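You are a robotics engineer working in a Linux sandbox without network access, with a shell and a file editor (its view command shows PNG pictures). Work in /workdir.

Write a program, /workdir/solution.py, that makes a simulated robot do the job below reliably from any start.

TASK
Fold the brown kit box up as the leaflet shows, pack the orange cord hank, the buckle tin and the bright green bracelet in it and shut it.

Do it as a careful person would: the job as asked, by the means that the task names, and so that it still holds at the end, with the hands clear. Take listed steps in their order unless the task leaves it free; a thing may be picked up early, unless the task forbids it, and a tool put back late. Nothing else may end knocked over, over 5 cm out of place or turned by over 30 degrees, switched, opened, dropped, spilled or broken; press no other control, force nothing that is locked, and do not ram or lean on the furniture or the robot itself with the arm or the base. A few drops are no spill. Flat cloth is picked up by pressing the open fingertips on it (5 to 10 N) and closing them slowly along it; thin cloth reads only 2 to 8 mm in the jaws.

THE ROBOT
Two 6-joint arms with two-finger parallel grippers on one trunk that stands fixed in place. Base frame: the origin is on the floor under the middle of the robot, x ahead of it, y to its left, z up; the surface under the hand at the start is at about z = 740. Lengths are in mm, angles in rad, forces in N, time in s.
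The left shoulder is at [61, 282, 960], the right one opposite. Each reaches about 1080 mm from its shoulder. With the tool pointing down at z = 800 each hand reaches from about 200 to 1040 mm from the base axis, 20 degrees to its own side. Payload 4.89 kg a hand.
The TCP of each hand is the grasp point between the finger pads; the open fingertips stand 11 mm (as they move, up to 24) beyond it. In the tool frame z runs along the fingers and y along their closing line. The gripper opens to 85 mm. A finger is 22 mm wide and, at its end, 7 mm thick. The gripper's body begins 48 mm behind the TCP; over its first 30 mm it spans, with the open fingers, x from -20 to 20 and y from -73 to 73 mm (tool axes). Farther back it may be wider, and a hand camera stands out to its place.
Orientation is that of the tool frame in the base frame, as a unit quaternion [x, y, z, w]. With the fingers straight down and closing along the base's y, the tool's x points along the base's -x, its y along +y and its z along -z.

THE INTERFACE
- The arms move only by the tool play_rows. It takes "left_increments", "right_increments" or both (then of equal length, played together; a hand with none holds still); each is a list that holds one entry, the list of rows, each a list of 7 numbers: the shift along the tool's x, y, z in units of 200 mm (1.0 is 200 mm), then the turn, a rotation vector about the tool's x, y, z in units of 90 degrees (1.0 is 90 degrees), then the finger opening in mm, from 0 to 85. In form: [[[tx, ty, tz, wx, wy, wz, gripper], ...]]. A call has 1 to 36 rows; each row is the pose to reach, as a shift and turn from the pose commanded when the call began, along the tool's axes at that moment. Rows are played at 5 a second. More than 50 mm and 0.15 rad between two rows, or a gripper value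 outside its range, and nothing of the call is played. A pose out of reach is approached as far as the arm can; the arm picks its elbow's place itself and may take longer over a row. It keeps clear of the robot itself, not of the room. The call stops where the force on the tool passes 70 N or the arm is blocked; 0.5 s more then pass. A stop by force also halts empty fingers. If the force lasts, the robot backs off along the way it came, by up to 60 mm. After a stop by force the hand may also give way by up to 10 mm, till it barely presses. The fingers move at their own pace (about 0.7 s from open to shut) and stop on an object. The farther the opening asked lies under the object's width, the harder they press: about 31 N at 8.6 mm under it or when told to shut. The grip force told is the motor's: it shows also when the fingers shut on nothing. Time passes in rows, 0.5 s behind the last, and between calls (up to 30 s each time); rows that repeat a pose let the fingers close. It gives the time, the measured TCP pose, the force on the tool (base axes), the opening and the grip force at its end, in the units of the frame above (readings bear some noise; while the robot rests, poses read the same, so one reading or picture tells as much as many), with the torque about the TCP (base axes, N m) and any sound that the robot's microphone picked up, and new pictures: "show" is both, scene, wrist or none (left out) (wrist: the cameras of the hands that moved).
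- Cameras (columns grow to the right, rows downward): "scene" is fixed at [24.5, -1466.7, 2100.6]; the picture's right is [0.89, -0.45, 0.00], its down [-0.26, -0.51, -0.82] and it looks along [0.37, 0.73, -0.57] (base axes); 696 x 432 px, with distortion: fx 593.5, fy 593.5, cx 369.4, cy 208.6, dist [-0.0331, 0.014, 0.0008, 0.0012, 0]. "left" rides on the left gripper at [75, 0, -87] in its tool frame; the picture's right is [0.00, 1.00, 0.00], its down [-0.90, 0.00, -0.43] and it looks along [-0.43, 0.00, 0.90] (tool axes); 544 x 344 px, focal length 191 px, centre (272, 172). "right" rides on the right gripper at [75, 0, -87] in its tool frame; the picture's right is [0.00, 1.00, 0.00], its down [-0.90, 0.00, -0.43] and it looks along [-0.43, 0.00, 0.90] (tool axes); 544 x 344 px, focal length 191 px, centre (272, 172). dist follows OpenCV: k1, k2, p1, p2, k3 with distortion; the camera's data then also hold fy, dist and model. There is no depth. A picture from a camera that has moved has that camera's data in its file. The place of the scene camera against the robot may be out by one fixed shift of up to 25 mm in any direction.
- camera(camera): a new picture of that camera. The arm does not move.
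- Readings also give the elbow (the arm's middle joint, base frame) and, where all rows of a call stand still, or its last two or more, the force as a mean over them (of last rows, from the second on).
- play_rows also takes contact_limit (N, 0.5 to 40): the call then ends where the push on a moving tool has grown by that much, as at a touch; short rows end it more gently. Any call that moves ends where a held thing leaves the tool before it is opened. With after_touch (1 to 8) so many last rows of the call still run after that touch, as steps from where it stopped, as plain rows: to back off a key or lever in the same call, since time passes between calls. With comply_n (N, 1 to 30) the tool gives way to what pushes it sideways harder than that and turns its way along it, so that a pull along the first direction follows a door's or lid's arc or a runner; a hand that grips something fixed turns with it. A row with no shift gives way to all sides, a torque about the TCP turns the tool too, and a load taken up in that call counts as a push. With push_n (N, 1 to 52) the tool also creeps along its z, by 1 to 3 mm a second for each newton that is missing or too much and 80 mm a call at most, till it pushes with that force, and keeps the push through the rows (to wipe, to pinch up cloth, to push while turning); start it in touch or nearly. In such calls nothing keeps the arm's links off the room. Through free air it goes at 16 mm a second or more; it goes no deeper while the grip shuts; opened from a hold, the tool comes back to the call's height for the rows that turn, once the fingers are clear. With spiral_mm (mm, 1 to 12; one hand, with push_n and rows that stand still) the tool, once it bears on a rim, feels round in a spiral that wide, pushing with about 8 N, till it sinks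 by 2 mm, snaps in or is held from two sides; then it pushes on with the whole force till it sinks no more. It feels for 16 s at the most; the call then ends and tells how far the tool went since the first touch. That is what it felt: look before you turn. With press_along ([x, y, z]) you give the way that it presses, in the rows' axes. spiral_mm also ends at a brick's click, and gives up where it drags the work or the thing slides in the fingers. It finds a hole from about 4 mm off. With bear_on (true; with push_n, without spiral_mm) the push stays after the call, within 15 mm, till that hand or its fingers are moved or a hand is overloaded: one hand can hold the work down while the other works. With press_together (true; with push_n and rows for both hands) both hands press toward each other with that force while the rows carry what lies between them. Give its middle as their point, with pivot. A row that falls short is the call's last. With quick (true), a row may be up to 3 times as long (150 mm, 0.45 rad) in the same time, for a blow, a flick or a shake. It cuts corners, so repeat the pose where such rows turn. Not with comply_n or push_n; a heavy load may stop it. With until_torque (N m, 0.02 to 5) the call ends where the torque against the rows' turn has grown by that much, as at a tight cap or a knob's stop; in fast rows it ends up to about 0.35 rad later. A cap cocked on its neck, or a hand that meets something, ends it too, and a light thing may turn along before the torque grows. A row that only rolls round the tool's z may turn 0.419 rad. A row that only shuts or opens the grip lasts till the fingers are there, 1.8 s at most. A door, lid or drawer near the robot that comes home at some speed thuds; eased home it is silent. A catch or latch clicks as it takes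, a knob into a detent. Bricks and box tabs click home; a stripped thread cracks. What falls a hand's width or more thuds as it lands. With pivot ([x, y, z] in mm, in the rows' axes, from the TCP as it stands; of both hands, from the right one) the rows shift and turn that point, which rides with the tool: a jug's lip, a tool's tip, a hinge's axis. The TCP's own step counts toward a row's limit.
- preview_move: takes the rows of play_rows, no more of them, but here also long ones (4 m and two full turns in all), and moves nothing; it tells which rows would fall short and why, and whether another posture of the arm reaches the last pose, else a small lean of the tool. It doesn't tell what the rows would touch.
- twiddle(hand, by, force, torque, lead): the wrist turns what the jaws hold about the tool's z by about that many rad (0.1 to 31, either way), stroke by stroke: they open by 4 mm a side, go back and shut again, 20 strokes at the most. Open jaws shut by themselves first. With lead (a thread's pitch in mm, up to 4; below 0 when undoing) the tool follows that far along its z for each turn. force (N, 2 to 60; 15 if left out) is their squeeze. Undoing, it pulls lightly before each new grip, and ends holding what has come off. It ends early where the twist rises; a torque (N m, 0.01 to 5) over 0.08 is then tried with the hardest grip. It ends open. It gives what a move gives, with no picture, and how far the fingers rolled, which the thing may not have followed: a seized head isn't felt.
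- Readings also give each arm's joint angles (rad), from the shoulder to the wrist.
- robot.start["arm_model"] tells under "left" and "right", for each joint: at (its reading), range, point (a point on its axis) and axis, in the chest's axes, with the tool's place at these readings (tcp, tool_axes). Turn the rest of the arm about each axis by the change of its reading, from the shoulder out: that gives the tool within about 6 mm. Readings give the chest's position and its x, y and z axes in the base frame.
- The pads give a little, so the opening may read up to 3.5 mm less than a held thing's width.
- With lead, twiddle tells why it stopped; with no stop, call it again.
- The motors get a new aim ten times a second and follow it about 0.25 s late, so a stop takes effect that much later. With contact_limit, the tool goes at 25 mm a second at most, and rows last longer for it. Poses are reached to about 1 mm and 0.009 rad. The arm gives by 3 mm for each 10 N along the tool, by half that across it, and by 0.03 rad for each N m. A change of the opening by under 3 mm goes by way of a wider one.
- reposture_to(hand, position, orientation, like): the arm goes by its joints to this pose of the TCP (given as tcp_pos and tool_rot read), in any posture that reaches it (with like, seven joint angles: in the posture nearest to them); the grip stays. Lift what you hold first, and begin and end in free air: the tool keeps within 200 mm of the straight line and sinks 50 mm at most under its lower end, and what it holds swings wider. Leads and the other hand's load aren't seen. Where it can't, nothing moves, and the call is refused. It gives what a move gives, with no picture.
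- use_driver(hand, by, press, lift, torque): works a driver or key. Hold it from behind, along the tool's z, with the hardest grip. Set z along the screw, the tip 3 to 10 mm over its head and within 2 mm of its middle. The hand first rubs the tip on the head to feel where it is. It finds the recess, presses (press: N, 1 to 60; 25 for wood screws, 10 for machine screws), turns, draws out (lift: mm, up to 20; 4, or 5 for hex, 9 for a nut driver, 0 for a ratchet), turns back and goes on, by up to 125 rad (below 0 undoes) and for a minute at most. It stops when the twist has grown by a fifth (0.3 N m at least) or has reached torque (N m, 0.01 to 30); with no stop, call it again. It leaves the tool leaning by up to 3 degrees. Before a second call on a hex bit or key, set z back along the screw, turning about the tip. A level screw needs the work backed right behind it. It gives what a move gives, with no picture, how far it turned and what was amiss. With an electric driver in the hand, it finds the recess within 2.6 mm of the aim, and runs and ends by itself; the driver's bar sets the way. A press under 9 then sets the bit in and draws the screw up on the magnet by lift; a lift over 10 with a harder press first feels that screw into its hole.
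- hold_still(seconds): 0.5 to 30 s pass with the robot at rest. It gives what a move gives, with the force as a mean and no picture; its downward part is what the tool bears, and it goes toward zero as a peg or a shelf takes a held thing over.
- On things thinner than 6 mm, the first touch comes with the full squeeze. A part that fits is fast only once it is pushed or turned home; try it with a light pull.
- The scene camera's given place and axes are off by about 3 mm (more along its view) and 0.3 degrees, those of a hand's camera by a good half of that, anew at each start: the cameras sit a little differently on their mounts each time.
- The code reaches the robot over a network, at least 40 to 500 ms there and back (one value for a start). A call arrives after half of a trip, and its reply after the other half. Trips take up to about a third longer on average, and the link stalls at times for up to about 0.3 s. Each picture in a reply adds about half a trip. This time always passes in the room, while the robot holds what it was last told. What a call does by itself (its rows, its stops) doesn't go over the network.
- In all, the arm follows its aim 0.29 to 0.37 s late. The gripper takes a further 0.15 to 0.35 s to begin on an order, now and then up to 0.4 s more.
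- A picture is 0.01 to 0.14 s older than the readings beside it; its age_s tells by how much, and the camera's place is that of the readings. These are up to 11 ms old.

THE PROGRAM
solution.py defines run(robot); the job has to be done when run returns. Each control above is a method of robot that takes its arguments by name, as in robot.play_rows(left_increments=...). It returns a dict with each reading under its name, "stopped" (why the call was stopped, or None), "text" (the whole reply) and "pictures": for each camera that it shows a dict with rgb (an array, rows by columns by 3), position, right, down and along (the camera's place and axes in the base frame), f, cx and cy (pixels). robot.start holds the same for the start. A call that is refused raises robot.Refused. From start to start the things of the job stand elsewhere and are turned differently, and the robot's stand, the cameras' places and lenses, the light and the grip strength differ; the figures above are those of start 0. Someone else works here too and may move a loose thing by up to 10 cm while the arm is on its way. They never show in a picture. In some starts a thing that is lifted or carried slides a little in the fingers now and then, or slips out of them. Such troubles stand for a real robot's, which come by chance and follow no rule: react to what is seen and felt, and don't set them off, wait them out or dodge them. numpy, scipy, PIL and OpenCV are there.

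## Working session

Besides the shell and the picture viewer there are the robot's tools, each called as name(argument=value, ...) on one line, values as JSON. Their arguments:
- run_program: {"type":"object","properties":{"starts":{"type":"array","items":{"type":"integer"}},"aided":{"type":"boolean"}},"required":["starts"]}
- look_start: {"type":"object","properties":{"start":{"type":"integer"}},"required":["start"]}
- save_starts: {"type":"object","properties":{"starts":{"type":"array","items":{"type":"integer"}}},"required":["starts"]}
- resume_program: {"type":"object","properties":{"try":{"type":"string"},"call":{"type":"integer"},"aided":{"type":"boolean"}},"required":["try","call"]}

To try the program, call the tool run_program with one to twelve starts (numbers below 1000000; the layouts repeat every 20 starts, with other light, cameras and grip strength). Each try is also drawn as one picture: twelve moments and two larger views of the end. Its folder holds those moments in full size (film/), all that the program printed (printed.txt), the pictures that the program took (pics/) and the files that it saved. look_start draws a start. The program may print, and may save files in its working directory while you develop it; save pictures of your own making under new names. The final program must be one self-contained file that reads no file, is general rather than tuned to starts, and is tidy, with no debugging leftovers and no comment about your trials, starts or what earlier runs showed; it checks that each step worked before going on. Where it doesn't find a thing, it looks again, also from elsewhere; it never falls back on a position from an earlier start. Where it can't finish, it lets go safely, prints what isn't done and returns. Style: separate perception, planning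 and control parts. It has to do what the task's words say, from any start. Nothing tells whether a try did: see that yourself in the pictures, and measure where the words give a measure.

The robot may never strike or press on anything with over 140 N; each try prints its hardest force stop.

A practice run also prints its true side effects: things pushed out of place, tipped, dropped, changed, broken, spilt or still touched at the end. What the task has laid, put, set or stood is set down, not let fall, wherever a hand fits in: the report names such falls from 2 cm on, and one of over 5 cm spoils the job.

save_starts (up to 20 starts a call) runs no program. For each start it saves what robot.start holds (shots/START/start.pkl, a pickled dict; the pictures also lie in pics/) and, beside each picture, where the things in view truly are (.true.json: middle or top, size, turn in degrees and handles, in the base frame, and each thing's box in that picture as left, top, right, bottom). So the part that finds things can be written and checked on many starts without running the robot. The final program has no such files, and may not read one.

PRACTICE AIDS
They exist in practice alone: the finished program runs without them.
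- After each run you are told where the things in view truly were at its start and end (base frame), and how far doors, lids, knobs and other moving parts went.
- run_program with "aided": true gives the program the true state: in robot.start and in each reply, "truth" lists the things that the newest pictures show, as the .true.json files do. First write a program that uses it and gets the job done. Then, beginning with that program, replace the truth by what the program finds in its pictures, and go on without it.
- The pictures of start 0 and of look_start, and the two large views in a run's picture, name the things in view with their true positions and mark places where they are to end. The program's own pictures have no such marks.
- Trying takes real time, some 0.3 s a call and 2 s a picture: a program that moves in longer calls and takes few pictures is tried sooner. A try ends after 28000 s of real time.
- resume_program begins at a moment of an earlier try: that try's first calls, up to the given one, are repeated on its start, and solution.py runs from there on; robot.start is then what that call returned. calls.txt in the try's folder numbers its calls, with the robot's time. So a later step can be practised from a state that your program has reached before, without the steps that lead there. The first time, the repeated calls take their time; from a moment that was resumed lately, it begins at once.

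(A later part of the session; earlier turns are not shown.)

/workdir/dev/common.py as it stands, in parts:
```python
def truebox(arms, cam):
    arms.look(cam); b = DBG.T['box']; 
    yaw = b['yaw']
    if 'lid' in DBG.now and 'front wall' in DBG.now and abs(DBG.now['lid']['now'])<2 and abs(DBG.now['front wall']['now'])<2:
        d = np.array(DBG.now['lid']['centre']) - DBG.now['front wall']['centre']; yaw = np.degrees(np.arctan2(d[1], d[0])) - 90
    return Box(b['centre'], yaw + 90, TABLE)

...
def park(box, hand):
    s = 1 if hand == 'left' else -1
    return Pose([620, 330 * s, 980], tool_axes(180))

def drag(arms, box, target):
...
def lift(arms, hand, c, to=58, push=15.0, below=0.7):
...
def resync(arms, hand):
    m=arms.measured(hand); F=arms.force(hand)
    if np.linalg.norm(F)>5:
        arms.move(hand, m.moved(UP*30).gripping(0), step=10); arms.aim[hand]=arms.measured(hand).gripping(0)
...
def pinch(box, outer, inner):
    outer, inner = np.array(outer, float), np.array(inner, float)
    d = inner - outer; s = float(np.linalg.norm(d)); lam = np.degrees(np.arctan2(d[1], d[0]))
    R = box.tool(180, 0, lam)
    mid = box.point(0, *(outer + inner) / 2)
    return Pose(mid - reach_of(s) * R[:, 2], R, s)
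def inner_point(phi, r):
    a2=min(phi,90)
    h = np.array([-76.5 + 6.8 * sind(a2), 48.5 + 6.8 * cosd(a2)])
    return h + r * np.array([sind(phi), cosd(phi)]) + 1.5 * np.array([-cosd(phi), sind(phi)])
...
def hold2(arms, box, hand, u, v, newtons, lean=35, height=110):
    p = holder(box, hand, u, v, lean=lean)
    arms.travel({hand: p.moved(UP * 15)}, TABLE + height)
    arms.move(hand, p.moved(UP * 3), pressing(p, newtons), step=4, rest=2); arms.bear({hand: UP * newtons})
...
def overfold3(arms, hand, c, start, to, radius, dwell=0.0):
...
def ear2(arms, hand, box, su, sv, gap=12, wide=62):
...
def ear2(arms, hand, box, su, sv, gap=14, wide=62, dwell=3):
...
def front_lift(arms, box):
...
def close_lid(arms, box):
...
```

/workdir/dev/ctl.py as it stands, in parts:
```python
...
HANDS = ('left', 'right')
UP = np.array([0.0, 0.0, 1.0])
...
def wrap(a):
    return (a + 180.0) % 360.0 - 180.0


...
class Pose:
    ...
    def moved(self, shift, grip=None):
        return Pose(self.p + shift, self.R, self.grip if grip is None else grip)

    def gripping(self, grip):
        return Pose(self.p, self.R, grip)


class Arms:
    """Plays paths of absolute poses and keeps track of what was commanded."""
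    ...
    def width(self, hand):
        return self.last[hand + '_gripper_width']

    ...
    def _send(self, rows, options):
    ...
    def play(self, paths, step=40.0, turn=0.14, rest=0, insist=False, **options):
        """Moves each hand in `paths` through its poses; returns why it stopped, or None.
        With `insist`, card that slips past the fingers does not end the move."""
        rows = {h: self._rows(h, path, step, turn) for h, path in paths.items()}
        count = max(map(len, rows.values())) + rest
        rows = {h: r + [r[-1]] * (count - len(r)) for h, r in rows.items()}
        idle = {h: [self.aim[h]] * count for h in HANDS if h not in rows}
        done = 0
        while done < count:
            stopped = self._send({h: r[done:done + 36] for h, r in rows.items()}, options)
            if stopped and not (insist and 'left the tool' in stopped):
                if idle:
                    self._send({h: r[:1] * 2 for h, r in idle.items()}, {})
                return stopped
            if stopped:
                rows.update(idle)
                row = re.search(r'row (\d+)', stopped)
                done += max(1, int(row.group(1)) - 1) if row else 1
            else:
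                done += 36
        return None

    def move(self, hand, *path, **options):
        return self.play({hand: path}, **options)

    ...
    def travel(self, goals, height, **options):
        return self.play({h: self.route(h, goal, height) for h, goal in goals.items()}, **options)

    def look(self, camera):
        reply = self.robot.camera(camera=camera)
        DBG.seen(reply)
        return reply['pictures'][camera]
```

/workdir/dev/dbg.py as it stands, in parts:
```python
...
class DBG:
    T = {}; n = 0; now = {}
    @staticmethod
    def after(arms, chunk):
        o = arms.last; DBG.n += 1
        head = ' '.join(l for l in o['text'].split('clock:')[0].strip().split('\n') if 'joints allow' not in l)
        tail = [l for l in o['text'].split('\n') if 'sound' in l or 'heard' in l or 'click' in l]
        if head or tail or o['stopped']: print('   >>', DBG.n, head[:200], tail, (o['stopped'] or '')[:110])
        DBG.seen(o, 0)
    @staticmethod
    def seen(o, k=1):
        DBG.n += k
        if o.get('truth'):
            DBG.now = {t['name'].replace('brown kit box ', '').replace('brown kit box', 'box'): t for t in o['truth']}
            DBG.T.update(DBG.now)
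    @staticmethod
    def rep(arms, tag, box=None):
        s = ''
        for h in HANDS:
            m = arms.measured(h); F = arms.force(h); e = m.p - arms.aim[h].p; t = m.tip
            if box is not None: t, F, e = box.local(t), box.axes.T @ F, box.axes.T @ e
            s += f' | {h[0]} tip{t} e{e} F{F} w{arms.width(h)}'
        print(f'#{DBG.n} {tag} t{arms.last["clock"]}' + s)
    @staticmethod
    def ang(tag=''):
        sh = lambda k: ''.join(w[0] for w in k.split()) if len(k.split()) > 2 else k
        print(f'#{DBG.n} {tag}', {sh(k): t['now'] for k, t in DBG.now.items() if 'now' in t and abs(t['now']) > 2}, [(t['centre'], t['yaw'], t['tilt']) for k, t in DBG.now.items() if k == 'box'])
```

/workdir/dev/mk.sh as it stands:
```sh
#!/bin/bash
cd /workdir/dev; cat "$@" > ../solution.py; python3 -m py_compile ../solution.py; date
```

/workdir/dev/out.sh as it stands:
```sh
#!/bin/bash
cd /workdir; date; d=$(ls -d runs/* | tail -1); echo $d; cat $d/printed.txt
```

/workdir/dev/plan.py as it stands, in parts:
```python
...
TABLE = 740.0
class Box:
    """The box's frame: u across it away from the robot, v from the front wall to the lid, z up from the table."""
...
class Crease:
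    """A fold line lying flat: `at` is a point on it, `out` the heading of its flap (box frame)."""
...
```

resume_program(try="014_start4", call=102, aided=true)

```text
start 4: the program ran to its end; ended at 368 s after 43 calls; force stops 0; side effects: kit box is still touched; picture: runs/019_start4/film.png
truly, at the start (base frame, mm): brown kit box middle [810.0, -25.0, 741.0], turned 7.0 degrees; orange cord hank middle [893.0, 331.0, 750.0], turned -47.0 degrees; brown kit box inside top [809.0, -24.0, 743.0], turned 7.0 degrees; buckle tin middle [967.0, -237.0, 749.0], turned -52.0 degrees; bright green bracelet middle [784.0, -339.0, 749.0], turned -34.0 degrees; brown kit box left lid wing middle [686.0, 159.0, 741.0], turned to 0.0 degrees (shut 90.0, open 0.0); brown kit box left back ear middle [688.0, 60.0, 741.0], turned to 0.0 degrees (shut 90.0, open 0.0); brown kit box left side middle [700.0, -39.0, 741.0], turned to 0.0 degrees (shut 90.0, open 0.0); brown kit box lid middle [785.0, 168.0, 741.0], turned to 0.0 degrees (shut 90.0, open 0.0); brown kit box lid flap middle [774.0, 258.0, 741.0], turned to 0.0 degrees (shut 90.0, open 0.0); brown kit box back wall middle [797.0, 74.0, 741.0], turned to -0.0 degrees (shut 90.0, open 0.0); brown kit box left front ear middle [713.0, -141.0, 741.0], turned to -0.0 degrees (shut 90.0, open 0.0)
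truly, at the end (base frame, mm): brown kit box middle [684.0, -4.0, 741.0], turned 0.0 degrees; orange cord hank middle [893.0, 331.0, 750.0], turned -47.0 degrees; brown kit box inside top [684.0, -3.0, 743.0], turned 0.0 degrees; buckle tin middle [967.0, -237.0, 749.0], turned -52.0 degrees; bright green bracelet middle [784.0, -339.0, 749.0], turned -34.0 degrees; brown kit box back wall middle [683.0, 96.0, 741.0], turned to 0.0 degrees (shut 90.0, open 0.0); brown kit box left back ear middle [624.0, 67.0, 765.0], turned to 93.6 degrees (shut 90.0, open 0.0); brown kit box right back ear middle [743.0, 68.0, 765.0], turned to 93.1 degrees (shut 90.0, open 0.0); brown kit box inner wall middle [685.0, -88.0, 795.0], turned to 47.3 degrees (shut 90.0, open 0.0); brown kit box wall top middle [685.0, -109.0, 781.0], turned to 56.2 degrees (shut 90.0, open 0.0); brown kit box left side middle [598.0, -5.0, 765.0], turned to 90.2 degrees (shut 90.0, open 0.0); brown kit box front wall middle [685.0, -96.0, 760.0], turned to 50.9 degrees (shut 90.0, open 0.0); brown kit box right side middle [770.0, -4.0, 765.0], turned to 90.6 degrees (shut 90.0, open 0.0); brown kit box left front ear middle [628.0, -78.0, 765.0], turned to 89.2 degrees (shut 90.0, open 0.0); brown kit box right front ear middle [742.0, -77.0, 765.0], turned to 89.2 degrees (shut 90.0, open 0.0); brown kit box lid middle [683.0, 191.0, 742.0], turned to -0.0 degrees (shut 90.0, open 0.0)
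truly, parts that move: brown kit box left lid wing turns from 90 (shut) to 0 (open) degrees: 0 at the start, 0 to 0 on the way, 0 at the end; brown kit box left back ear turns from 90 (shut) to 0 (open) degrees: 0 at the start, 0 to 93.8 on the way, 93.6 at the end; brown kit box left side turns from 90 (shut) to 0 (open) degrees: 0 at the start, 0 to 92.2 on the way, 90.2 at the end; brown kit box lid turns from 90 (shut) to 0 (open) degrees: 0 at the start, -0.2 to 0 on the way, -0 at the end; brown kit box lid flap turns from 90 (shut) to 0 (open) degrees: 0 at the start, 0 to 0 on the way, 0 at the end; brown kit box back wall turns from 90 (shut) to 0 (open) degrees: -0 at the start, -0 to 2.8 on the way, 0 at the end; brown kit box left front ear turns from 90 (shut) to 0 (open) degrees: -0 at the start, -0 to 164.4 on the way, 89.2 at the end; brown kit box right back ear turns from 90 (shut) to 0 (open) degrees: 93.2 at the start, 93.1 to 93.2 on the way, 93.1 at the end
s now the measured one
   >> 29  [] stopped in row 1 (right hand): the held thing left the tool; the commanded pose is now the measured one
#29 s22 t355.1 | l tip[ 0.6 41.4  9.1] e[0. 0. 0.] F[-0.9 -0.7  4.1] w0.0 | r tip[ -0.2 -67.   15.4] e[0. 0. 0.] F[-0.3  0.6  1.6] w24.1
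#30  {'wall top': 97.0, 'inner wall': 59.3, 'front wall': 88.6, 'lfe': 89.5, 'lbe': 93.7, 'rfe': 89.6, 'rbe': 93.2, 'left side': 90.3, 'right side': 90.6} [([684.0, -1.0, 742.0], 1.0, 0)]
#31 s16 t357.6 | l tip[ 1.2 40.4  9.6] e[ 0.6 -0.9  0.5] F[ 0.4 -2.   3.5] w0.0 | r tip[ -0.  -69.1  17.9] e[-0.1  0.9 -0.3] F[-1.7  2.7 -0.9] w20.6
#32  {'wall top': 92.6, 'inner wall': 67.8, 'front wall': 88.7, 'lfe': 89.5, 'lbe': 93.7, 'rfe': 89.6, 'rbe': 93.2, 'left side': 90.3, 'right side': 90.6} [([684.0, -1.0, 743.0], 0.0, 1)]
#33 s10 t359.6 | l tip[ 1.4 40.1 10.1] e[ 0.7 -1.2  0.9] F[ 0.2 -2.9  4.5] w0.0 | r tip[  0.2 -71.4  20.6] e[ 0.2  1.6 -0.7] F[-1.   3.5 -0.5] w18.7
#34  {'wall top': 85.8, 'inner wall': 78.1, 'front wall': 88.5, 'lfe': 89.5, 'lbe': 93.7, 'rfe': 89.5, 'rbe': 93.2, 'left side': 90.3, 'right side': 90.6} [([684.0, -3.0, 744.0], 1.0, 2)]
#35 s0 t361.3 | l tip[ 1.4 40.3 10.3] e[ 0.8 -1.   1.1] F[-0.2 -2.6  6.3] w0.0 | r tip[  0.4 -71.8  23.2] e[ 0.4  1.3 -1.1] F[ 0.9  3.2 -2.1] w17.7
#36  {'wall top': 81.7, 'inner wall': 84.4, 'front wall': 88.6, 'back wall': 2.8, 'lfe': 89.5, 'lbe': 93.7, 'rfe': 89.5, 'rbe': 93.1, 'left side': 90.3, 'right side': 90.6} [([684.0, -3.0, 745.0], 1.0, 3)]
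#37 down t363.4 | l tip[ 1.4 40.6  9.5] e[ 0.7 -0.7  0.4] F[-0.5 -2.6  4.4] w0.0 | r tip[  0.2 -72.8  18.4] e[0.3 0.1 0.1] F[-0.8  1.9  0.8] w17.4
#38  {'wall top': 81.1, 'inner wall': 85.3, 'front wall': 88.6, 'lfe': 89.5, 'lbe': 93.7, 'rfe': 89.6, 'rbe': 93.1, 'left side': 90.3, 'right side': 90.6} [([684.0, -3.0, 742.0], 1.0, 1)]
#39 open t365.7 | l tip[ 1.1 41.   9.2] e[ 0.5 -0.4  0.1] F[ 0.2 -1.4  3.6] w0.0 | r tip[  0.2 -73.6  18.9] e[ 0.2 -0.5  0.6] F[0.3 1.5 1.7] w30.7
#40  {'wall top': 81.4, 'inner wall': 72.8, 'front wall': 87.7, 'lfe': 89.5, 'lbe': 93.7, 'rfe': 89.5, 'rbe': 93.1, 'left side': 90.3, 'right side': 90.6} [([684.0, -3.0, 741.0], 1.0, 0)]
#41 off t367.4 | l tip[ 1.1 41.4  9.2] e[ 0.5 -0.   0.1] F[-0.8  1.6  4. ] w0.0 | r tip[  0.  -73.3  98.5] e[-0.  -0.1  0.2] F[-0.2 -0.6  0.3] w30.4
#42  {'lbe': 93.6, 'rbe': 93.1, 'inner wall': 47.3, 'wall top': 56.2, 'left side': 90.2, 'front wall': 50.9, 'right side': 90.6, 'lfe': 89.2, 'rfe': 89.2} [([684.0, -4.0, 741.0], 0.0, 0)]
```

```bash
cd /workdir; cut -c1-250 runs/019*/printed.txt | head -45; ls runs/019*/pics
```

```text
#7 ear t291.1 | l tip[-0.2 41.5  8.4] e[ 2.8  0.9 13.8] F[ 0.5  0.7 28.2] w0.0 | r tip[ 47.8 -90.3  22.4] e[-0.4 -0.4  1.4] F[ 0.4 -0.2  0.7] w0.0
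#7  {'rfe': 83.7, 'lbe': 93.7, 'rbe': 93.2, 'right side': 90.3, 'left side': 90.2, 'lfe': 41.7} [([682.0, 0.0, 741.0], 0.0, 0)]
#9 squeezed t300.1 | l tip[-0.4 41.3  8.4] e[ 2.6  0.7 13.8] F[ 0.   0.2 28.6] w0.0 | r tip[ 80.9 -48.   28.3] e[0.4 0.1 2.1] F[ 0.1 -0.  -0.3] w13.9
#9  {'rfe': 163.3, 'right side': 89.7, 'lbe': 93.7, 'rbe': 93.2, 'left side': 90.2, 'lfe': 41.7} [([682.0, 0.0, 741.0], 0.0, 0)]
#10 free {'lbe': 93.7, 'rbe': 93.2, 'left side': 90.2, 'rfe': 93.8, 'right side': 90.0, 'lfe': 41.7} [([682.0, 0.0, 741.0], 0.0, 0)]
#12 ear t310.4 | l tip[-0.4 41.3  8.4] e[ 2.6  0.7 13.8] F[-0.  -0.1 31.2] w0.0 | r tip[-48.  -89.5  21.8] e[0.2 0.3 0.8] F[-0.1 -0.7 -0.6] w0.2
#12  {'lfe': 84.7, 'lbe': 93.7, 'rbe': 93.2, 'left side': 89.6, 'right side': 90.0, 'rfe': 93.8} [([682.0, 0.0, 741.0], 0.0, 0)]
#14 squeezed t319.4 | l tip[-0.4 41.3  8.4] e[ 2.6  0.7 13.8] F[ 0.4  0.6 30.7] w0.0 | r tip[-80.5 -47.7  26.8] e[-0.   0.4  0.6] F[-0.7 -0.2 -1.2] w13.5
#14  {'lfe': 164.4, 'left side': 92.1, 'lbe': 93.7, 'rbe': 93.2, 'right side': 90.0, 'rfe': 93.8} [([682.0, 0.0, 741.0], 0.0, 0)]
   >> 15  [] stopped in row 3 (right hand): the held thing left the tool; the commanded pose is now the measured one
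   SHORT right [-1.8 -1.7 -8.9]
#16 free {'lbe': 93.7, 'rbe': 93.2, 'lfe': 95.9, 'left side': 88.2, 'right side': 90.0, 'rfe': 93.7} [([683.0, 0.0, 741.0], 0.0, 0)]
#19 bite 4.0 t329.9 | l tip[ 0.2 41.6  8.3] e[ 3.2  1.  13.7] F[ 0.   1.7 32. ] w0.0 | r tip[   0.7 -185.9    0.1] e[ 0.7 -3.6  0.8] F[ -0.9 -12.    2.5] w0.0
#20 lifted t334.4 | l tip[ 0.3 41.8  8.3] e[ 3.3  1.2 13.7] F[-0.2  2.1 32.2] w0.0 | r tip[  0.1 -88.1  78. ] e[0.1 0.9 0. ] F[ 1.6 -1.7  2. ] w0.0
#21  {'inner wall': 12.4, 'lbe': 93.7, 'rbe': 93.2, 'wall top': 65.9, 'front wall': 50.4, 'lfe': 95.9, 'rfe': 93.7, 'left side': 88.2, 'right side': 89.9} [([683.0, 0.0, 741.0], 0.0, 0)]
   >> 25  [] stopped in row 13 (right hand): the held thing left the tool; the commanded pose is now the measured one
#26 150 t350.1 | l tip[ 0.7 41.6  8.5] e[ 3.6  1.  13.9] F[ 1.5 -0.9 33. ] w0.0 | r tip[  0.6 -64.8  19.9] e[0.5 0.5 1.9] F[1.7 3.1 1.9] w28.4
#27  {'wall top': 97.5, 'inner wall': 46.3, 'front wall': 89.8, 'lfe': 91.0, 'lbe': 93.7, 'rfe': 90.8, 'rbe': 93.2, 'left side': 90.6, 'right side': 90.6} [([683.0, 0.0, 741.0], 1.0, 0)]
   >> 28  [] stopped in row 4 (right hand): the held thing left the tool; the commanded pose is now the measured one
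   >> 29  [] stopped in row 1 (right hand): the held thing left the tool; the commanded pose is now the measured one
#29 s22 t355.1 | l tip[ 0.6 41.4  9.1] e[0. 0. 0.] F[-0.9 -0.7  4.1] w0.0 | r tip[ -0.2 -67.   15.4] e[0. 0. 0.] F[-0.3  0.6  1.6] w24.1
#30  {'wall top': 97.0, 'inner wall': 59.3, 'front wall': 88.6, 'lfe': 89.5, 'lbe': 93.7, 'rfe': 89.6, 'rbe': 93.2, 'left side': 90.3, 'right side': 90.6} [([684.0, -1.0, 742.0], 1.0, 0)]
#31 s16 t357.6 | l tip[ 1.2 40.4  9.6] e[ 0.6 -0.9  0.5] F[ 0.4 -2.   3.5] w0.0 | r tip[ -0.  -69.1  17.9] e[-0.1  0.9 -0.3] F[-1.7  2.7 -0.9] w20.6
#32  {'wall top': 92.6, 'inner wall': 67.8, 'front wall': 88.7, 'lfe': 89.5, 'lbe': 93.7, 'rfe': 89.6, 'rbe': 93.2, 'left side': 90.3, 'right side': 90.6} [([684.0, -1.0, 743.0], 0.0, 1)]
#33 s10 t359.6 | l tip[ 1.4 40.1 10.1] e[ 0.7 -1.2  0.9] F[ 0.2 -2.9  4.5] w0.0 | r tip[  0.2 -71.4  20.6] e[ 0.2  1.6 -0.7] F[-1.   3.5 -0.5] w18.7
#34  {'wall top': 85.8, 'inner wall': 78.1, 'front wall': 88.5, 'lfe': 89.5, 'lbe': 93.7, 'rfe': 89.5, 'rbe': 93.2, 'left side': 90.3, 'right side': 90.6} [([684.0, -3.0, 744.0], 1.0, 2)]
#35 s0 t361.3 | l tip[ 1.4 40.3 10.3] e[ 0.8 -1.   1.1] F[-0.2 -2.6  6.3] w0.0 | r tip[  0.4 -71.8  23.2] e[ 0.4  1.3 -1.1] F[ 0.9  3.2 -2.1] w17.7
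#36  {'wall top': 81.7, 'inner wall': 84.4, 'front wall': 88.6, 'back wall': 2.8, 'lfe': 89.5, 'lbe': 93.7, 'rfe': 89.5, 'rbe': 93.1, 'left side': 90.3, 'right side': 90.6} [([684.0, -3.0, 745.0], 1.0, 3)]
#37 down t363.4 | l tip[ 1.4 40.6  9.5] e[ 0.7 -0.7  0.4] F[-0.5 -2.6  4.4] w0.0 | r tip[  0.2 -72.8  18.4] e[0.3 0.1 0.1] F[-0.8  1.9  0.8] w17.4
#38  {'wall top': 81.1, 'inner wall': 85.3, 'front wall': 88.6, 'lfe': 89.5, 'lbe': 93.7, 'rfe': 89.6, 'rbe': 93.1, 'left side': 90.3, 'right side': 90.6} [([684.0, -3.0, 742.0], 1.0, 1)]
#39 open t365.7 | l tip[ 1.1 41.   9.2] e[ 0.5 -0.4  0.1] F[ 0.2 -1.4  3.6] w0.0 | r tip[  0.2 -73.6  18.9] e[ 0.2 -0.5  0.6] F[0.3 1.5 1.7] w30.7
#40  {'wall top': 81.4, 'inner wall': 72.8, 'front wall': 87.7, 'lfe': 89.5, 'lbe': 93.7, 'rfe': 89.5, 'rbe': 93.1, 'left side': 90.3, 'right side': 90.6} [([684.0, -3.0, 741.0], 1.0, 0)]
#41 off t367.4 | l tip[ 1.1 41.4  9.2] e[ 0.5 -0.   0.1] F[-0.8  1.6  4. ] w0.0 | r tip[  0.  -73.3  98.5] e[-0.  -0.1  0.2] F[-0.2 -0.6  0.3] w30.4
#42  {'lbe': 93.6, 'rbe': 93.1, 'inner wall': 47.3, 'wall top': 56.2, 'left side': 90.2, 'front wall': 50.9, 'right side': 90.6, 'lfe': 89.2, 'rfe': 89.2} [([684.0, -4.0, 741.0], 0.0, 0)]
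134_left.json
134_left.png
142_right.json
142_right.png
145_right.json
145_right.png
146_right.json
146_right.png
148_right.json
148_right.png
151_right.json
151_right.png
152_right.json
152_right.png
153_left.json
153_left.png
153_right.json
153_right.png
159_left.json
159_left.png
166_left.json
166_left.png
169_left.json
169_left.png
171_left.json
171_left.png
173_left.json
173_left.png
175_left.json
175_left.png
177_left.json
177_left.png
179_left.json
179_left.png
182_left.json
182_left.png
```

```bash
cd /workdir/dev; sed -n 120,130p ../runs/019*/calls.txt; python3 - <<'E'
s=open('ctl.py').read()
old=s[s.index("        done = 0\n        while done < count:"):s.index("    def move(self")]
new='''        done, stopped = 0, None
        while done < count:
            stopped = self._send({h: r[done:done + 36] for h, r in rows.items()}, options)
            if not stopped:
                done += 36
            elif insist and 'left the tool' in stopped:
                rows.update(idle)
                row = re.search(r'row (\\d+)', stopped)
                done += max(1, int(row.group(1)) - 1) if row else 1
            else:
                break
        if stopped and idle:
            self._send({h: r[:1] * 2 for h, r in idle.items()}, {})
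        return stopped if done < count else None

'''
s=s.replace(old,new); open('ctl.py','w').write(s)
E
cat >> common.py <<'E'

def roll_in(arms, box):
    F,L=box.front,box.back
    def see(tag):
        DBG.rep(arms,tag,box); arms.look(L); DBG.ang()
    up=np.array([-45,62.5]); lo=np.array([-82,27.])
    arms.travel({F:pinch(box,lo+[-110,-12],up+[-110,-12])},TABLE+100)
    path=[pinch(box,lo+d,up+d) for d in ([-50,-10],[-20,-4],[0,0])]
    arms.move(F,*path,step=10,insist=True)
    path=[pinch(box,[v,z],inner_point(phi,r)) for phi,r,z,v in ((90,32,24,-80),(120,33,18,-79),(140,36,12,-79))]
    path.append(pinch(box,[-78,11],[-48,11]))
    arms.move(F,*path,step=4,turn=0.06,rest=2,insist=True); see('low')
    for s,z in ((24,11.5),(18,13),(12,15),(0,18),(0,22),(0,26)):
        arms.move(F,pinch(box,[-78,z],[-78+max(s,10),z]).gripping(s),step=1.0,rest=1,insist=True); see('s%d'%s)
        if arms.width(F)<11: break
    arms.move(F,arms.aim[F].gripping(16),rest=2,insist=True); see('loose')
    arms.move(F,arms.aim[F].gripping(30),rest=3,insist=True); see('open')
    arms.move(F,arms.aim[F].moved(UP*80),insist=True); see('off')
E
cat > e13.py <<'E'
def run(robot):
    arms = Arms(robot); box = Box([683,-0.2], 90.4, TABLE); F,L=box.front,box.back
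    resync(arms,L); hold2(arms, box, L, 0, 40, 45, height=40)
    arms.look(L); DBG.ang()
    roll_in(arms, box)
    if DBG.now['front wall']['now']<80: return
    arms.travel({L: park(box, L)}, TABLE + 130)
    hold2(arms, box, F, 0, 155, 40, lean=33, height=130)
    for su in (-1, 1):
        lift(arms, L, Crease(box, (su * 82, 205), 90 - 90 * su, 39), below=3 if su<0 else 0.7)
        overfold3(arms, L, Crease(box, (su * 82, 220), 90 - 90 * su, 39), 28, 157, 30, 6)
    c=Crease(box,(0,266.6),90,39.4)
    lift(arms,L,c); overfold3(arms,L,c,28,167,30,6)
    arms.travel({L: park(box, L)}, TABLE + 130)
    close_lid(arms,box)
E
./mk.sh ctl.py dbg.py plan.py common.py e13.py
```

```text
120 326.1 s play_rows
121 327.9 s play_rows
122 329.9 s play_rows
123 334.4 s play_rows
124 334.6 s camera
125 337.4 s play_rows
126 341.4 s play_rows
127 345.0 s play_rows
128 348.4 s play_rows
129 350.1 s play_rows
130 350.2 s camera
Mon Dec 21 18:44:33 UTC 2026
```

resume_program(try="019_start4", call=125, aided=true)

```text
start 4: the program ran to its end; ended at 373 s after 25 calls; force stops 0; side effects: kit box is still touched; picture: runs/020_start4/film.png
truly, at the start (base frame, mm): brown kit box middle [810.0, -25.0, 741.0], turned 7.0 degrees; orange cord hank middle [893.0, 331.0, 750.0], turned -47.0 degrees; brown kit box inside top [809.0, -24.0, 743.0], turned 7.0 degrees; buckle tin middle [967.0, -237.0, 749.0], turned -52.0 degrees; bright green bracelet middle [784.0, -339.0, 749.0], turned -34.0 degrees; brown kit box left lid wing middle [686.0, 159.0, 741.0], turned to 0.0 degrees (shut 90.0, open 0.0); brown kit box left back ear middle [688.0, 60.0, 741.0], turned to 0.0 degrees (shut 90.0, open 0.0); brown kit box left side middle [700.0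, -39.0, 741.0], turned to 0.0 degrees (shut 90.0, open 0.0); brown kit box lid middle [785.0, 168.0, 741.0], turned to 0.0 degrees (shut 90.0, open 0.0); brown kit box lid flap middle [774.0, 258.0, 741.0], turned to 0.0 degrees (shut 90.0, open 0.0); brown kit box back wall middle [797.0, 74.0, 741.0], turned to -0.0 degrees (shut 90.0, open 0.0); brown kit box left front ear middle [713.0, -141.0, 741.0], turned to -0.0 degrees (shut 90.0, open 0.0)
truly, at the end (base frame, mm): brown kit box middle [684.0, 0.0, 741.0], turned 1.0 degrees; orange cord hank middle [893.0, 331.0, 750.0], turned -47.0 degrees; brown kit box inside top [684.0, 2.0, 743.0], turned 1.0 degrees; buckle tin middle [967.0, -237.0, 749.0], turned -52.0 degrees; bright green bracelet middle [784.0, -339.0, 749.0], turned -34.0 degrees; brown kit box back wall middle [682.0, 100.0, 741.0], turned to 0.2 degrees (shut 90.0, open 0.0); brown kit box left back ear middle [622.0, 71.0, 765.0], turned to 93.6 degrees (shut 90.0, open 0.0); brown kit box right back ear middle [743.0, 73.0, 765.0], turned to 93.1 degrees (shut 90.0, open 0.0); brown kit box left side middle [597.0, -1.0, 765.0], turned to 88.6 degrees (shut 90.0, open 0.0); brown kit box right side middle [770.0, 1.0, 765.0], turned to 90.2 degrees (shut 90.0, open 0.0); brown kit box left front ear middle [627.0, -72.0, 766.0], turned to 94.4 degrees (shut 90.0, open 0.0); brown kit box right front ear middle [742.0, -73.0, 765.0], turned to 87.7 degrees (shut 90.0, open 0.0); brown kit box front wall middle [685.0, -100.0, 742.0], turned to 0.2 degrees (shut 90.0, open 0.0); brown kit box wall top middle [685.0, -127.0, 742.0], turned to 0.6 degrees (shut 90.0, open 0.0); brown kit box inner wall middle [686.0, -153.0, 742.0], turned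 to -0.0 degrees (shut 90.0, open 0.0); brown kit box lid middle [681.0, 195.0, 742.0], turned to -0.1 degrees (shut 90.0, open 0.0)
truly, parts that move: brown kit box left lid wing turns from 90 (shut) to 0 (open) degrees: 0 at the start, 0 to 0.3 on the way, 0.3 at the end; brown kit box left back ear turns from 90 (shut) to 0 (open) degrees: 0 at the start, 0 to 93.8 on the way, 93.6 at the end; brown kit box left side turns from 90 (shut) to 0 (open) degrees: 0 at the start, 0 to 90.2 on the way, 88.6 at the end; brown kit box lid turns from 90 (shut) to 0 (open) degrees: 0 at the start, -0.2 to 0 on the way, -0.1 at the end; brown kit box lid flap turns from 90 (shut) to 0 (open) degrees: 0 at the start, 0 to 0 on the way, 0 at the end; brown kit box back wall turns from 90 (shut) to 0 (open) degrees: -0 at the start, -0 to 0.2 on the way, 0.2 at the end; brown kit box left front ear turns from 90 (shut) to 0 (open) degrees: -0 at the start, -0 to 164.6 on the way, 94.4 at the end; brown kit box right back ear turns from 90 (shut) to 0 (open) degrees: 93.2 at the start, 93.1 to 93.2 on the way, 93.1 at the end
   SHORT left [ -2.1  -1.7 -15.4]
#6  {'lbe': 93.7, 'rbe': 93.1, 'left side': 88.6, 'right side': 90.2, 'lfe': 94.5, 'rfe': 87.7} [([683.0, 0.0, 741.0], 1.0, 0)]
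#9 low t356.8 | l tip[-0.  30.7  8.4] e[ 4.2  0.5 21.8] F[-2.5 -0.2 44.3] w0.0 | r tip[ -0.1 -62.5  11.7] e[-0.   0.4  1.3] F[ 0.  -0.1 -0. ] w30.3
#10  {'lfe': 94.4, 'rfe': 87.7, 'lbe': 93.6, 'rbe': 93.1, 'left side': 88.6, 'right side': 90.2} [([684.0, 0.0, 741.0], 1.0, 0)]
#11 s24 t359.4 | l tip[-0.  30.7  8.4] e[ 4.2  0.5 21.8] F[-3.  -1.3 44.2] w0.0 | r tip[ -0.3 -65.5  11.8] e[-0.3  0.4  0.4] F[-0.2 -0.3 -0.5] w24.2
#12  {'lfe': 94.4, 'rfe': 87.7, 'lbe': 93.6, 'rbe': 93.1, 'left side': 88.6, 'right side': 90.2} [([684.0, 0.0, 741.0], 1.0, 0)]
#13 s18 t361.7 | l tip[ 0.1 30.7  8.4] e[ 4.3  0.5 21.8] F[-2.5 -0.4 45.1] w0.0 | r tip[  0.1 -68.7  13.7] e[0.  0.2 0.6] F[0.3 0.5 0.1] w17.8
#14  {'lfe': 94.4, 'rfe': 87.7, 'lbe': 93.6, 'rbe': 93.1, 'left side': 88.6, 'right side': 90.2} [([684.0, 0.0, 741.0], 1.0, 0)]
#15 s12 t364.8 | l tip[ 0.1 30.7  8.4] e[ 4.3  0.5 21.8] F[-2.5 -0.5 44.5] w0.0 | r tip[  0.3 -71.8  16.1] e[0.2 0.1 0.8] F[ 0.3  0.7 -0.6] w11.4
#16  {'lfe': 94.4, 'rfe': 87.7, 'lbe': 93.6, 'rbe': 93.1, 'left side': 88.6, 'right side': 90.2} [([684.0, 0.0, 741.0], 1.0, 0)]
#17 s0 t367.1 | l tip[ 0.1 30.7  8.4] e[ 4.3  0.5 21.8] F[-2.7 -1.1 43.4] w0.0 | r tip[  0.5 -72.9  18.7] e[0.5 0.2 0.4] F[ 0.7  0.3 -0.6] w0.0
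#18  {'lfe': 94.4, 'rfe': 87.7, 'lbe': 93.6, 'rbe': 93.1, 'left side': 88.6, 'right side': 90.2} [([684.0, 0.0, 741.0], 1.0, 0)]
#19 loose t369.2 | l tip[ 0.1 30.7  8.4] e[ 4.3  0.5 21.8] F[-2.1 -0.3 44. ] w0.0 | r tip[ -0.3 -72.8  18.5] e[-0.3  0.3  0.2] F[ 0.2 -0.1  0.2] w16.0
#20  {'lfe': 94.4, 'rfe': 87.7, 'lbe': 93.6, 'rbe': 93.1, 'left side': 88.6, 'right side': 90.2} [([684.0, 0.0, 741.0], 1.0, 0)]
#21 open t371.5 | l tip[ 0.2 30.7  8.4] e[ 4.4  0.5 21.8] F[-2.2 -0.5 44.3] w0.0 | r tip[  0.6 -73.2  19. ] e[ 0.7 -0.2  0.7] F[ 0.  -0.1  0.2] w30.2
#22  {'lfe': 94.4, 'rfe': 87.7, 'lbe': 93.6, 'rbe': 93.1, 'left side': 88.6, 'right side': 90.2} [([684.0, 0.0, 741.0], 1.0, 0)]
#23 off t373.1 | l tip[ 0.2 30.7  8.4] e[ 4.4  0.5 21.8] F[-1.7 -0.3 43.6] w0.0 | r tip[ -0.1 -73.2  98.2] e[-0.1 -0.2 -0.1] F[-0.1 -0.4  0.6] w30.2
#24  {'lbe': 93.6, 'rbe': 93.1, 'left side': 88.6, 'right side': 90.2, 'lfe': 94.4, 'rfe': 87.7} [([684.0, 0.0, 741.0], 1.0, 0)]
```

```bash
cd /workdir/dev; cat > e14.py <<'E'
def run(robot):
    arms = Arms(robot); DBG.seen(robot.start, 0)
    b = DBG.T['box']; box = Box(b['centre'], b['yaw'] + 90, TABLE)
    DBG.quiet=True
    for _ in range(3):
        drag(arms, box, Box([678, 0], 90 * box.flip, TABLE))
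        box = truebox(arms, box.front); print(box.origin, box.heading)
        if abs(box.origin[0]-678)<8 and abs(wrap(box.heading-90*box.flip))<3: break
    F, L = box.front, box.back
    arms.travel({L: park(box, L)}, TABLE + 110)
    hold2(arms, box, F, 0, -28, 40)
    for su in (-1, 1):
        lift(arms, L, Crease(box, (su * 86.5, 30), 90 - 90 * su, 47), below=3 if su<0 else 0.7)
        overfold3(arms, L, Crease(box, (su * 86.5, 40), 90 - 90 * su, 47), 28, 152, 36, 6)
    box=truebox(arms,F); print(box.origin, box.heading)
    for su in (1, -1): ear2(arms, L, box, su, 1)
    arms.travel({F: park(box, F)}, TABLE + 110)
    hold2(arms, box, L, 0, 40, 45)
    box=truebox(arms,L); print(box.origin, box.heading)
    for su in (1, -1): ear2(arms, F, box, su, -1)
    DBG.quiet=False
    front_lift(arms, box)
    roll_in(arms, box)
    if DBG.now['front wall']['now']<80: return
    box=truebox(arms,L); print(box.origin, box.heading)
    arms.travel({L: park(box, L)}, TABLE + 130)
    hold2(arms, box, F, 0, 155, 40, lean=33, height=130)
    for su in (-1, 1):
        lift(arms, L, Crease(box, (su * 82, 205), 90 - 90 * su, 39), below=3 if su<0 else 0.7)
        overfold3(arms, L, Crease(box, (su * 82, 220), 90 - 90 * su, 39), 28, 157, 30, 6)
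    c=Crease(box,(0,266.6),90,39.4)
    lift(arms,L,c); overfold3(arms,L,c,28,167,30,6)
    arms.travel({L: park(box, L)}, TABLE + 130)
    close_lid(arms,box)
E
python3 - <<'E'
s=open('dbg.py').read()
s=s.replace("T = {}; n = 0; now = {}","T = {}; n = 0; now = {}; quiet = False")
s=s.replace("""        s = ''
        for h in HANDS:
""","""        if DBG.quiet: return
        s = ''
        for h in HANDS:
""")
s=s.replace("""    def ang(tag=''):
""","""    def ang(tag=''):
        if DBG.quiet and tag != 'free': return
""")
s=s.replace("""sh = lambda k: ''.join(w[0] for w in k.split()) if len(k.split()) > 2 else k""","""sh = lambda k: ''.join(w[0] for w in k.split()) if len(k.split()) > 1 else k""")
s=s.replace("""print(f'#{DBG.n} {tag}', {sh(k): t['now'] for k, t in DBG.now.items() if 'now' in t and abs(t['now']) > 2}, [(t['centre'], t['yaw'], t['tilt']) for k, t in DBG.now.items() if k == 'box'])""",
"""print(f'#{DBG.n} {tag}', ' '.join(f"{sh(k)}={t['now']:.0f}" for k, t in sorted(DBG.now.items()) if 'now' in t and abs(t['now']) > 2), *[f"{t['centre']} y{t['yaw']} t{t['tilt']}" for k, t in DBG.now.items() if k == 'box'])""")
s=s.replace("(o['stopped'] or '')[:110]","(o['stopped'] or '')[:66]")
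open('dbg.py','w').write(s)
E
./mk.sh ctl.py dbg.py plan.py common.py e14.py
```

```text
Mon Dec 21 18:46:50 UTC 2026
```

run_program(starts=[4], aided=true)

```text
start 4: the program ran to its end; ended at 409 s after 155 calls; force stops 0; side effects: none; picture: runs/021_start4/film.png
truly, at the start (base frame, mm): brown kit box middle [810.0, -25.0, 741.0], turned 7.0 degrees; orange cord hank middle [893.0, 331.0, 750.0], turned -47.0 degrees; brown kit box inside top [809.0, -24.0, 743.0], turned 7.0 degrees; buckle tin middle [967.0, -237.0, 749.0], turned -52.0 degrees; bright green bracelet middle [784.0, -339.0, 749.0], turned -34.0 degrees; brown kit box left lid wing middle [686.0, 159.0, 741.0], turned to 0.0 degrees (shut 90.0, open 0.0); brown kit box left back ear middle [688.0, 60.0, 741.0], turned to 0.0 degrees (shut 90.0, open 0.0); brown kit box left side middle [700.0, -39.0, 741.0], turned to 0.0 degrees (shut 90.0, open 0.0); brown kit box lid middle [785.0, 168.0, 741.0], turned to 0.0 degrees (shut 90.0, open 0.0); brown kit box lid flap middle [774.0, 258.0, 741.0], turned to 0.0 degrees (shut 90.0, open 0.0); brown kit box back wall middle [797.0, 74.0, 741.0], turned to -0.0 degrees (shut 90.0, open 0.0); brown kit box left front ear middle [713.0, -141.0, 741.0], turned to -0.0 degrees (shut 90.0, open 0.0)
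truly, at the end (base frame, mm): brown kit box middle [675.0, -1.0, 741.0], turned 0.0 degrees; orange cord hank middle [893.0, 331.0, 750.0], turned -47.0 degrees; brown kit box inside top [675.0, 1.0, 743.0], turned 0.0 degrees; buckle tin middle [967.0, -237.0, 749.0], turned -52.0 degrees; bright green bracelet middle [784.0, -339.0, 749.0], turned -34.0 degrees; brown kit box wall top middle [675.0, -75.0, 789.0], turned to 80.8 degrees (shut 90.0, open 0.0); brown kit box front wall middle [675.0, -78.0, 765.0], turned to 89.5 degrees (shut 90.0, open 0.0); brown kit box inner wall middle [675.0, -71.0, 766.0], turned to 98.2 degrees (shut 90.0, open 0.0); brown kit box right side middle [761.0, -1.0, 765.0], turned to 91.5 degrees (shut 90.0, open 0.0); brown kit box left side middle [589.0, -1.0, 765.0], turned to 90.5 degrees (shut 90.0, open 0.0); brown kit box right back ear middle [735.0, 71.0, 764.0], turned to 93.0 degrees (shut 90.0, open 0.0); brown kit box left back ear middle [615.0, 70.0, 765.0], turned to 94.2 degrees (shut 90.0, open 0.0); brown kit box back wall middle [675.0, 99.0, 745.0], turned to 9.6 degrees (shut 90.0, open 0.0); brown kit box right lid wing middle [757.0, 171.0, 808.0], turned to 90.8 degrees (shut 90.0, open 0.0); brown kit box left lid wing middle [594.0, 171.0, 808.0], turned to 92.4 degrees (shut 90.0, open 0.0); brown kit box lid middle [675.0, 180.0, 792.0], turned to 26.6 degrees (shut 90.0, open 0.0)
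truly, parts that move: brown kit box left lid wing turns from 90 (shut) to 0 (open) degrees: 0 at the start, -0.7 to 156.3 on the way, 92.4 at the end; brown kit box left back ear turns from 90 (shut) to 0 (open) degrees: 0 at the start, -57.5 to 164.8 on the way, 94.2 at the end; brown kit box left side turns from 90 (shut) to 0 (open) degrees: 0 at the start, -0.4 to 154.3 on the way, 90.5 at the end; brown kit box lid turns from 90 (shut) to 0 (open) degrees: 0 at the start, -0.3 to 68.9 on the way, 26.6 at the end; brown kit box lid flap turns from 90 (shut) to 0 (open) degrees: 0 at the start, 0 to 167.4 on the way, 99.3 at the end; brown kit box back wall turns from 90 (shut) to 0 (open) degrees: -0 at the start, -0.7 to 9.6 on the way, 9.6 at the end; brown kit box left front ear turns from 90 (shut) to 0 (open) degrees: -0 at the start, -57.6 to 165.2 on the way, 89.6 at the end; brown kit box front wall turns from 90 (shut) to 0 (open) degrees: -0 at the start, -0 to 90.7 on the way, 89.5 at the end
6  4.7] w0.0 | r tip[ -0.3 -66.7  55.8] e[ 1.4 -0.5  8.6] F[-0.1  0.1 19.5] w0.1
#136 lift65 t377.6 | l tip[  0.9 168.6 169.8] e[ 0.9 -0.  -1.5] F[-0.7  0.7  0.2] w0.0 | r tip[ -0.2 -66.7  55.7] e[ 1.5 -0.5  8.5] F[ 0.9 -2.7 19.9] w0.1
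#137  fw=90 iw=98 lfe=90 llw=92 ls=90 lid=30 lf=99 rfe=90 rlw=91 rs=92 wt=81 [675.0, -1.0, 743.0] y0.0 t1
#138 upright t381.2 | l tip[  1.   80.7 167.9] e[ 1.  -0.3 -2.1] F[-0.2  0.4  0.4] w0.0 | r tip[ -0.3 -66.8  55.8] e[ 1.4 -0.6  8.6] F[ 0.2 -1.3 20.1] w0.1
#139  fw=90 iw=98 lfe=90 llw=92 ls=90 lid=69 lf=99 rfe=90 rlw=91 rs=92 wt=81 [675.0, -1.0, 742.0] y0.0 t0
#140 lid 60 t385.0 | l tip[  0.8  26.9 153.8] e[ 0.8 -0.9 -1.3] F[ 0.1  0.1 -0. ] w0.0 | r tip[ -0.3 -66.7  55.8] e[ 1.4 -0.5  8.6] F[ 0.3 -0.9 20. ] w0.1
#141  bw=9 fw=90 iw=98 lbe=94 lfe=90 ls=90 rbe=93 rfe=90 rlw=91 rs=92 wt=81 [675.0, -1.0, 741.0] y0.0 t0
#142 lid 40 t388.2 | l tip[  1.6  -5.2 126.9] e[ 1.6 -0.2 -1.4] F[0.1 0.  0.1] w0.0 | r tip[ -0.3 -66.7  55.8] e[ 1.4 -0.5  8.6] F[ 0.4 -0.9 19.8] w0.1
#143  bw=9 fw=90 iw=98 lbe=94 lfe=90 ls=90 rbe=93 rfe=90 rlw=91 rs=92 wt=81 [675.0, -1.0, 741.0] y0.0 t0
#144 lid 30 t390.6 | l tip[  1.3 -17.4 109.7] e[ 1.3  0.  -1.3] F[ 0.  -0.1 -0. ] w0.0 | r tip[ -0.3 -66.7  55.8] e[ 1.4 -0.5  8.6] F[ 0.3 -1.3 19.6] w0.1
#145  bw=9 fw=90 iw=98 lbe=94 lfe=90 ls=90 lid=27 rbe=93 rfe=90 rs=92 wt=81 [675.0, -1.0, 741.0] y0.0 t0
   >> 146  [] stopped in row 2 (left hand): the force on the tool changed by as 
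#147 lid 20 t393.5 | l tip[  1.2 -18.7 109.5] e[-0.7  0.5  0.1] F[ 0.1 -0.4  4.5] w0.0 | r tip[ -0.4 -67.1  55.9] e[ 1.4 -1.   8.6] F[-2.9 -1.4 20.9] w0.1
#148  bw=10 fw=90 iw=98 lbe=94 lfe=90 ls=90 lid=27 rbe=93 rfe=90 rs=92 wt=81 [675.0, -1.0, 742.0] y0.0 t0
#149 press t399.0 | l tip[  1.5 -19.1 109. ] e[-0.5  0.2  2.6] F[0.4 0.5 6.9] w0.0 | r tip[ -0.5 -67.5  55.7] e[ 1.3 -1.4  8.5] F[ 0.7 -1.5 19.9] w0.1
#150  bw=10 fw=90 iw=98 lbe=94 lfe=90 ls=90 lid=27 rbe=93 rfe=90 rs=92 wt=81 [675.0, -1.0, 742.0] y0.0 t0
#151 off t402.5 | l tip[  1.3 -19.8 205. ] e[-0.6 -0.7 -1.4] F[-0.3  0.1  0.8] w0.0 | r tip[ -0.5 -67.4  55.7] e[ 1.3 -1.3  8.5] F[ 0.5 -1.3 20.1] w0.1
#152  bw=10 fw=90 iw=98 lbe=94 lfe=90 ls=90 rbe=93 rfe=90 rlw=91 rs=92 wt=81 [675.0, -1.0, 741.0] y0.0 t0
#153 free t408.2 | l tip[  1.7 -19.8 204.7] e[-0.2 -0.7 -1.7] F[ 0.1 -0.1  0.1] w0.0 | r tip[  -0.9 -185.8  166.3] e[ 1.1  0.5 -0.8] F[ 0.  -0.1  0.1] w0.1
#154  bw=10 fw=90 iw=98 lbe=94 lfe=90 ls=90 rbe=93 rfe=90 rlw=91 rs=92 wt=81 [675.0, -1.0, 741.0] y0.0 t0
```

```bash
cd /workdir; dev/out.sh | cut -c1-200 | head -40
```

```text
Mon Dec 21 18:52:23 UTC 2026
runs/021_start4
[699.  -3. 740.] 92.91083782616775
[680.  -1. 740.] 90.0
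#19 free ls=24 [681.0, -1.0, 741.0] y0.0 t0
#24 free lbe=-30 lfe=-30 ls=91 [681.0, -1.0, 741.0] y-1.0 t0
#29 free lbe=-30 lfe=-30 ls=91 rs=24 [679.0, -1.0, 741.0] y0.0 t0
#35 free lbe=-30 lfe=-30 ls=91 rbe=-38 rfe=-38 rs=93 [679.0, -1.0, 741.0] y0.0 t0
[679.  -1. 740.] 90.0
#41 free lbe=-30 lfe=-30 ls=91 rbe=93 rfe=-38 rs=91 [679.0, -1.0, 741.0] y0.0 t0
#46 free lbe=94 lfe=-30 ls=90 rbe=93 rfe=-38 rs=91 [679.0, -1.0, 741.0] y0.0 t0
[678.  -1. 740.] 90.0
   >> 56  [] stopped in row 3 (right hand): the held thing left the tool; the c
#57 free lbe=94 lfe=-30 ls=90 rbe=93 rfe=95 rs=92 [679.0, -1.0, 741.0] y0.0 t0
#62 free lbe=94 lfe=95 ls=89 rbe=93 rfe=95 rs=92 [679.0, -1.0, 741.0] y0.0 t0
#65 bite 4.0 t207.2 | l tip[ 1.9 31.5  8.5] e[ 4.5 -0.1 20.3] F[-0.2 -1.1 45.4] w0.0 | r tip[  -0.6 -186.2    0.1] e[-0.6 -3.9  0.8] F[  0.2 -11.1   1.3] w0.0
#66 lifted t211.7 | l tip[ 1.9 31.6  8.5] e[ 4.5 -0.  20.3] F[-0.  -1.2 45.4] w0.0 | r tip[ -1.  -89.3  79.3] e[-1.  -0.3  1.3] F[ 0.7 -1.7  1.9] w0.0
#67  fw=52 iw=12 lbe=94 lfe=95 ls=89 rbe=93 rfe=95 rs=92 wt=62 [679.0, -1.0, 741.0] y0.0 t0
   >> 71  [] stopped in row 14 (right hand): the held thing left the tool; the 
#72 low t226.2 | l tip[ 2.6 31.9  8.5] e[ 5.1  0.3 20.2] F[ 3.5 -1.5 43.1] w0.0 | r tip[ -0.3 -62.7  13.4] e[-0.4  0.1  3. ] F[0.9 0.8 3.7] w30.1
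#73  fw=90 iw=49 lbe=94 lfe=91 ls=91 rbe=93 rfe=92 rs=92 wt=98 [679.0, -1.0, 741.0] y0.0 t0
   >> 74  [] stopped in row 4 (right hand): the held thing left the tool; the c
#75 s24 t229.6 | l tip[ 3.1 32.1  8.5] e[ 5.6  0.3 20.4] F[ 2.3  1.5 44.7] w0.0 | r tip[  0.1 -65.3  12.1] e[0.1 0.6 0.7] F[1.  1.5 1.8] w24.9
#76  fw=89 iw=59 lbe=94 lfe=90 ls=91 rbe=93 rfe=90 rs=92 wt=98 [680.0, 0.0, 741.0] y0.0 t0
#77 s18 t232.3 | l tip[ 2.9 31.9  8.6] e[ 5.5  0.2 20.4] F[ 1.9  1.2 45.3] w0.0 | r tip[ -0.3 -66.8  12.3] e[-0.3  2.  -0.8] F[ 5.2  6.  -0.2] w22.0
#78  fw=89 iw=67 lbe=94 lfe=90 ls=91 rbe=93 rfe=90 rs=92 wt=93 [679.0, 0.0, 741.0] y0.0 t0
#79 s12 t235.1 | l tip[ 2.8 31.7  8.6] e[ 5.4 -0.  20.4] F[ 1.   0.4 44.7] w0.0 | r tip[ -0.3 -71.   13.9] e[-0.3  1.  -1.4] F[ 1.9  1.9 -1. ] w14.0
#80  fw=89 iw=101 lbe=94 lfe=90 ls=91 rbe=93 rfe=90 rs=92 wt=72 [679.0, 0.0, 741.0] y0.0 t0
#81 s0 t237.6 | l tip[ 2.8 31.7  8.6] e[ 5.4 -0.  20.4] F[ 1.3  1.3 45.2] w0.0 | r tip[ -0.7 -72.9  14. ] e[-0.7  0.1 -4.3] F[ 2.8  2.7 -6.3] w9.2
#82  fw=90 iw=108 lbe=94 lfe=90 ls=91 rbe=93 rfe=90 rs=92 wt=72 [679.0, 0.0, 741.0] y0.0 t0
#83 loose t240.2 | l tip[ 2.7 31.6  8.6] e[ 5.3 -0.1 20.4] F[ 1.4  0.7 44.9] w0.0 | r tip[ -1.1 -73.3  14.4] e[-1.1 -0.3 -3.9] F[ 0.4  0.2 -0.1] w16.2
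#84  fw=90 iw=101 lbe=94 lfe=90 ls=91 rbe=93 rfe=90 rs=92 wt=78 [679.0, -1.0, 741.0] y0.0 t0
#85 open t242.5 | l tip[ 2.7 31.6  8.6] e[ 5.3 -0.1 20.4] F[ 1.5  0.9 44.9] w0.0 | r tip[ -0.4 -73.   14. ] e[-0.4 -0.  -4.3] F[ 0.2 -0.1  0.1] w30.4
#86  fw=90 iw=101 lbe=94 lfe=90 ls=91 rbe=93 rfe=90 rs=92 wt=78 [679.0, -1.0, 741.0] y0.0 t0
#87 off t244.0 | l tip[ 2.7 31.6  8.6] e[ 5.3 -0.1 20.4] F[ 3.1  0.4 43.5] w0.0 | r tip[ -1.3 -72.8  98.9] e[-1.4  0.2  0.6] F[-0.3 -0.   0.2] w30.4
#88  fw=90 iw=101 lbe=94 lfe=90 ls=91 rbe=93 rfe=90 rs=92 wt=78 [679.0, -1.0, 741.0] y0.0 t0
[679.  -1. 740.] 90.0
#96 table t265.2 | l tip[-135.3  204.6   -4.1] e[ 0.7 -0.4 -1.1] F[ 0.1  0.7 -0.7] w0.0 | r tip[  0.  164.3   8.2] e[ 2.6  0.8 21.5] F[-2.7 -1.5 39.9] w0.1
#97 bite 6.0 t267.5 | l tip[-132.2  205.1   -4.3] e[-5.7  0.1 -1.3] F[-19.    2.5   5.3] w0.0 | r tip[  1.5 164.1   8.3] e[ 3.8  0.5 21.6] F[ 3.6  1.  38.1] w0.1
#98 bite 4.4 t269.2 | l tip[-132.1  205.2   -4.2] e[-4.1  0.2 -1.2] F[-15.    1.2   3.1] w0.0 | r tip[  1.6 164.    8.3] e[ 3.9  0.4 21.6] F[ 3.4  0.9 38.4] w0.1
```

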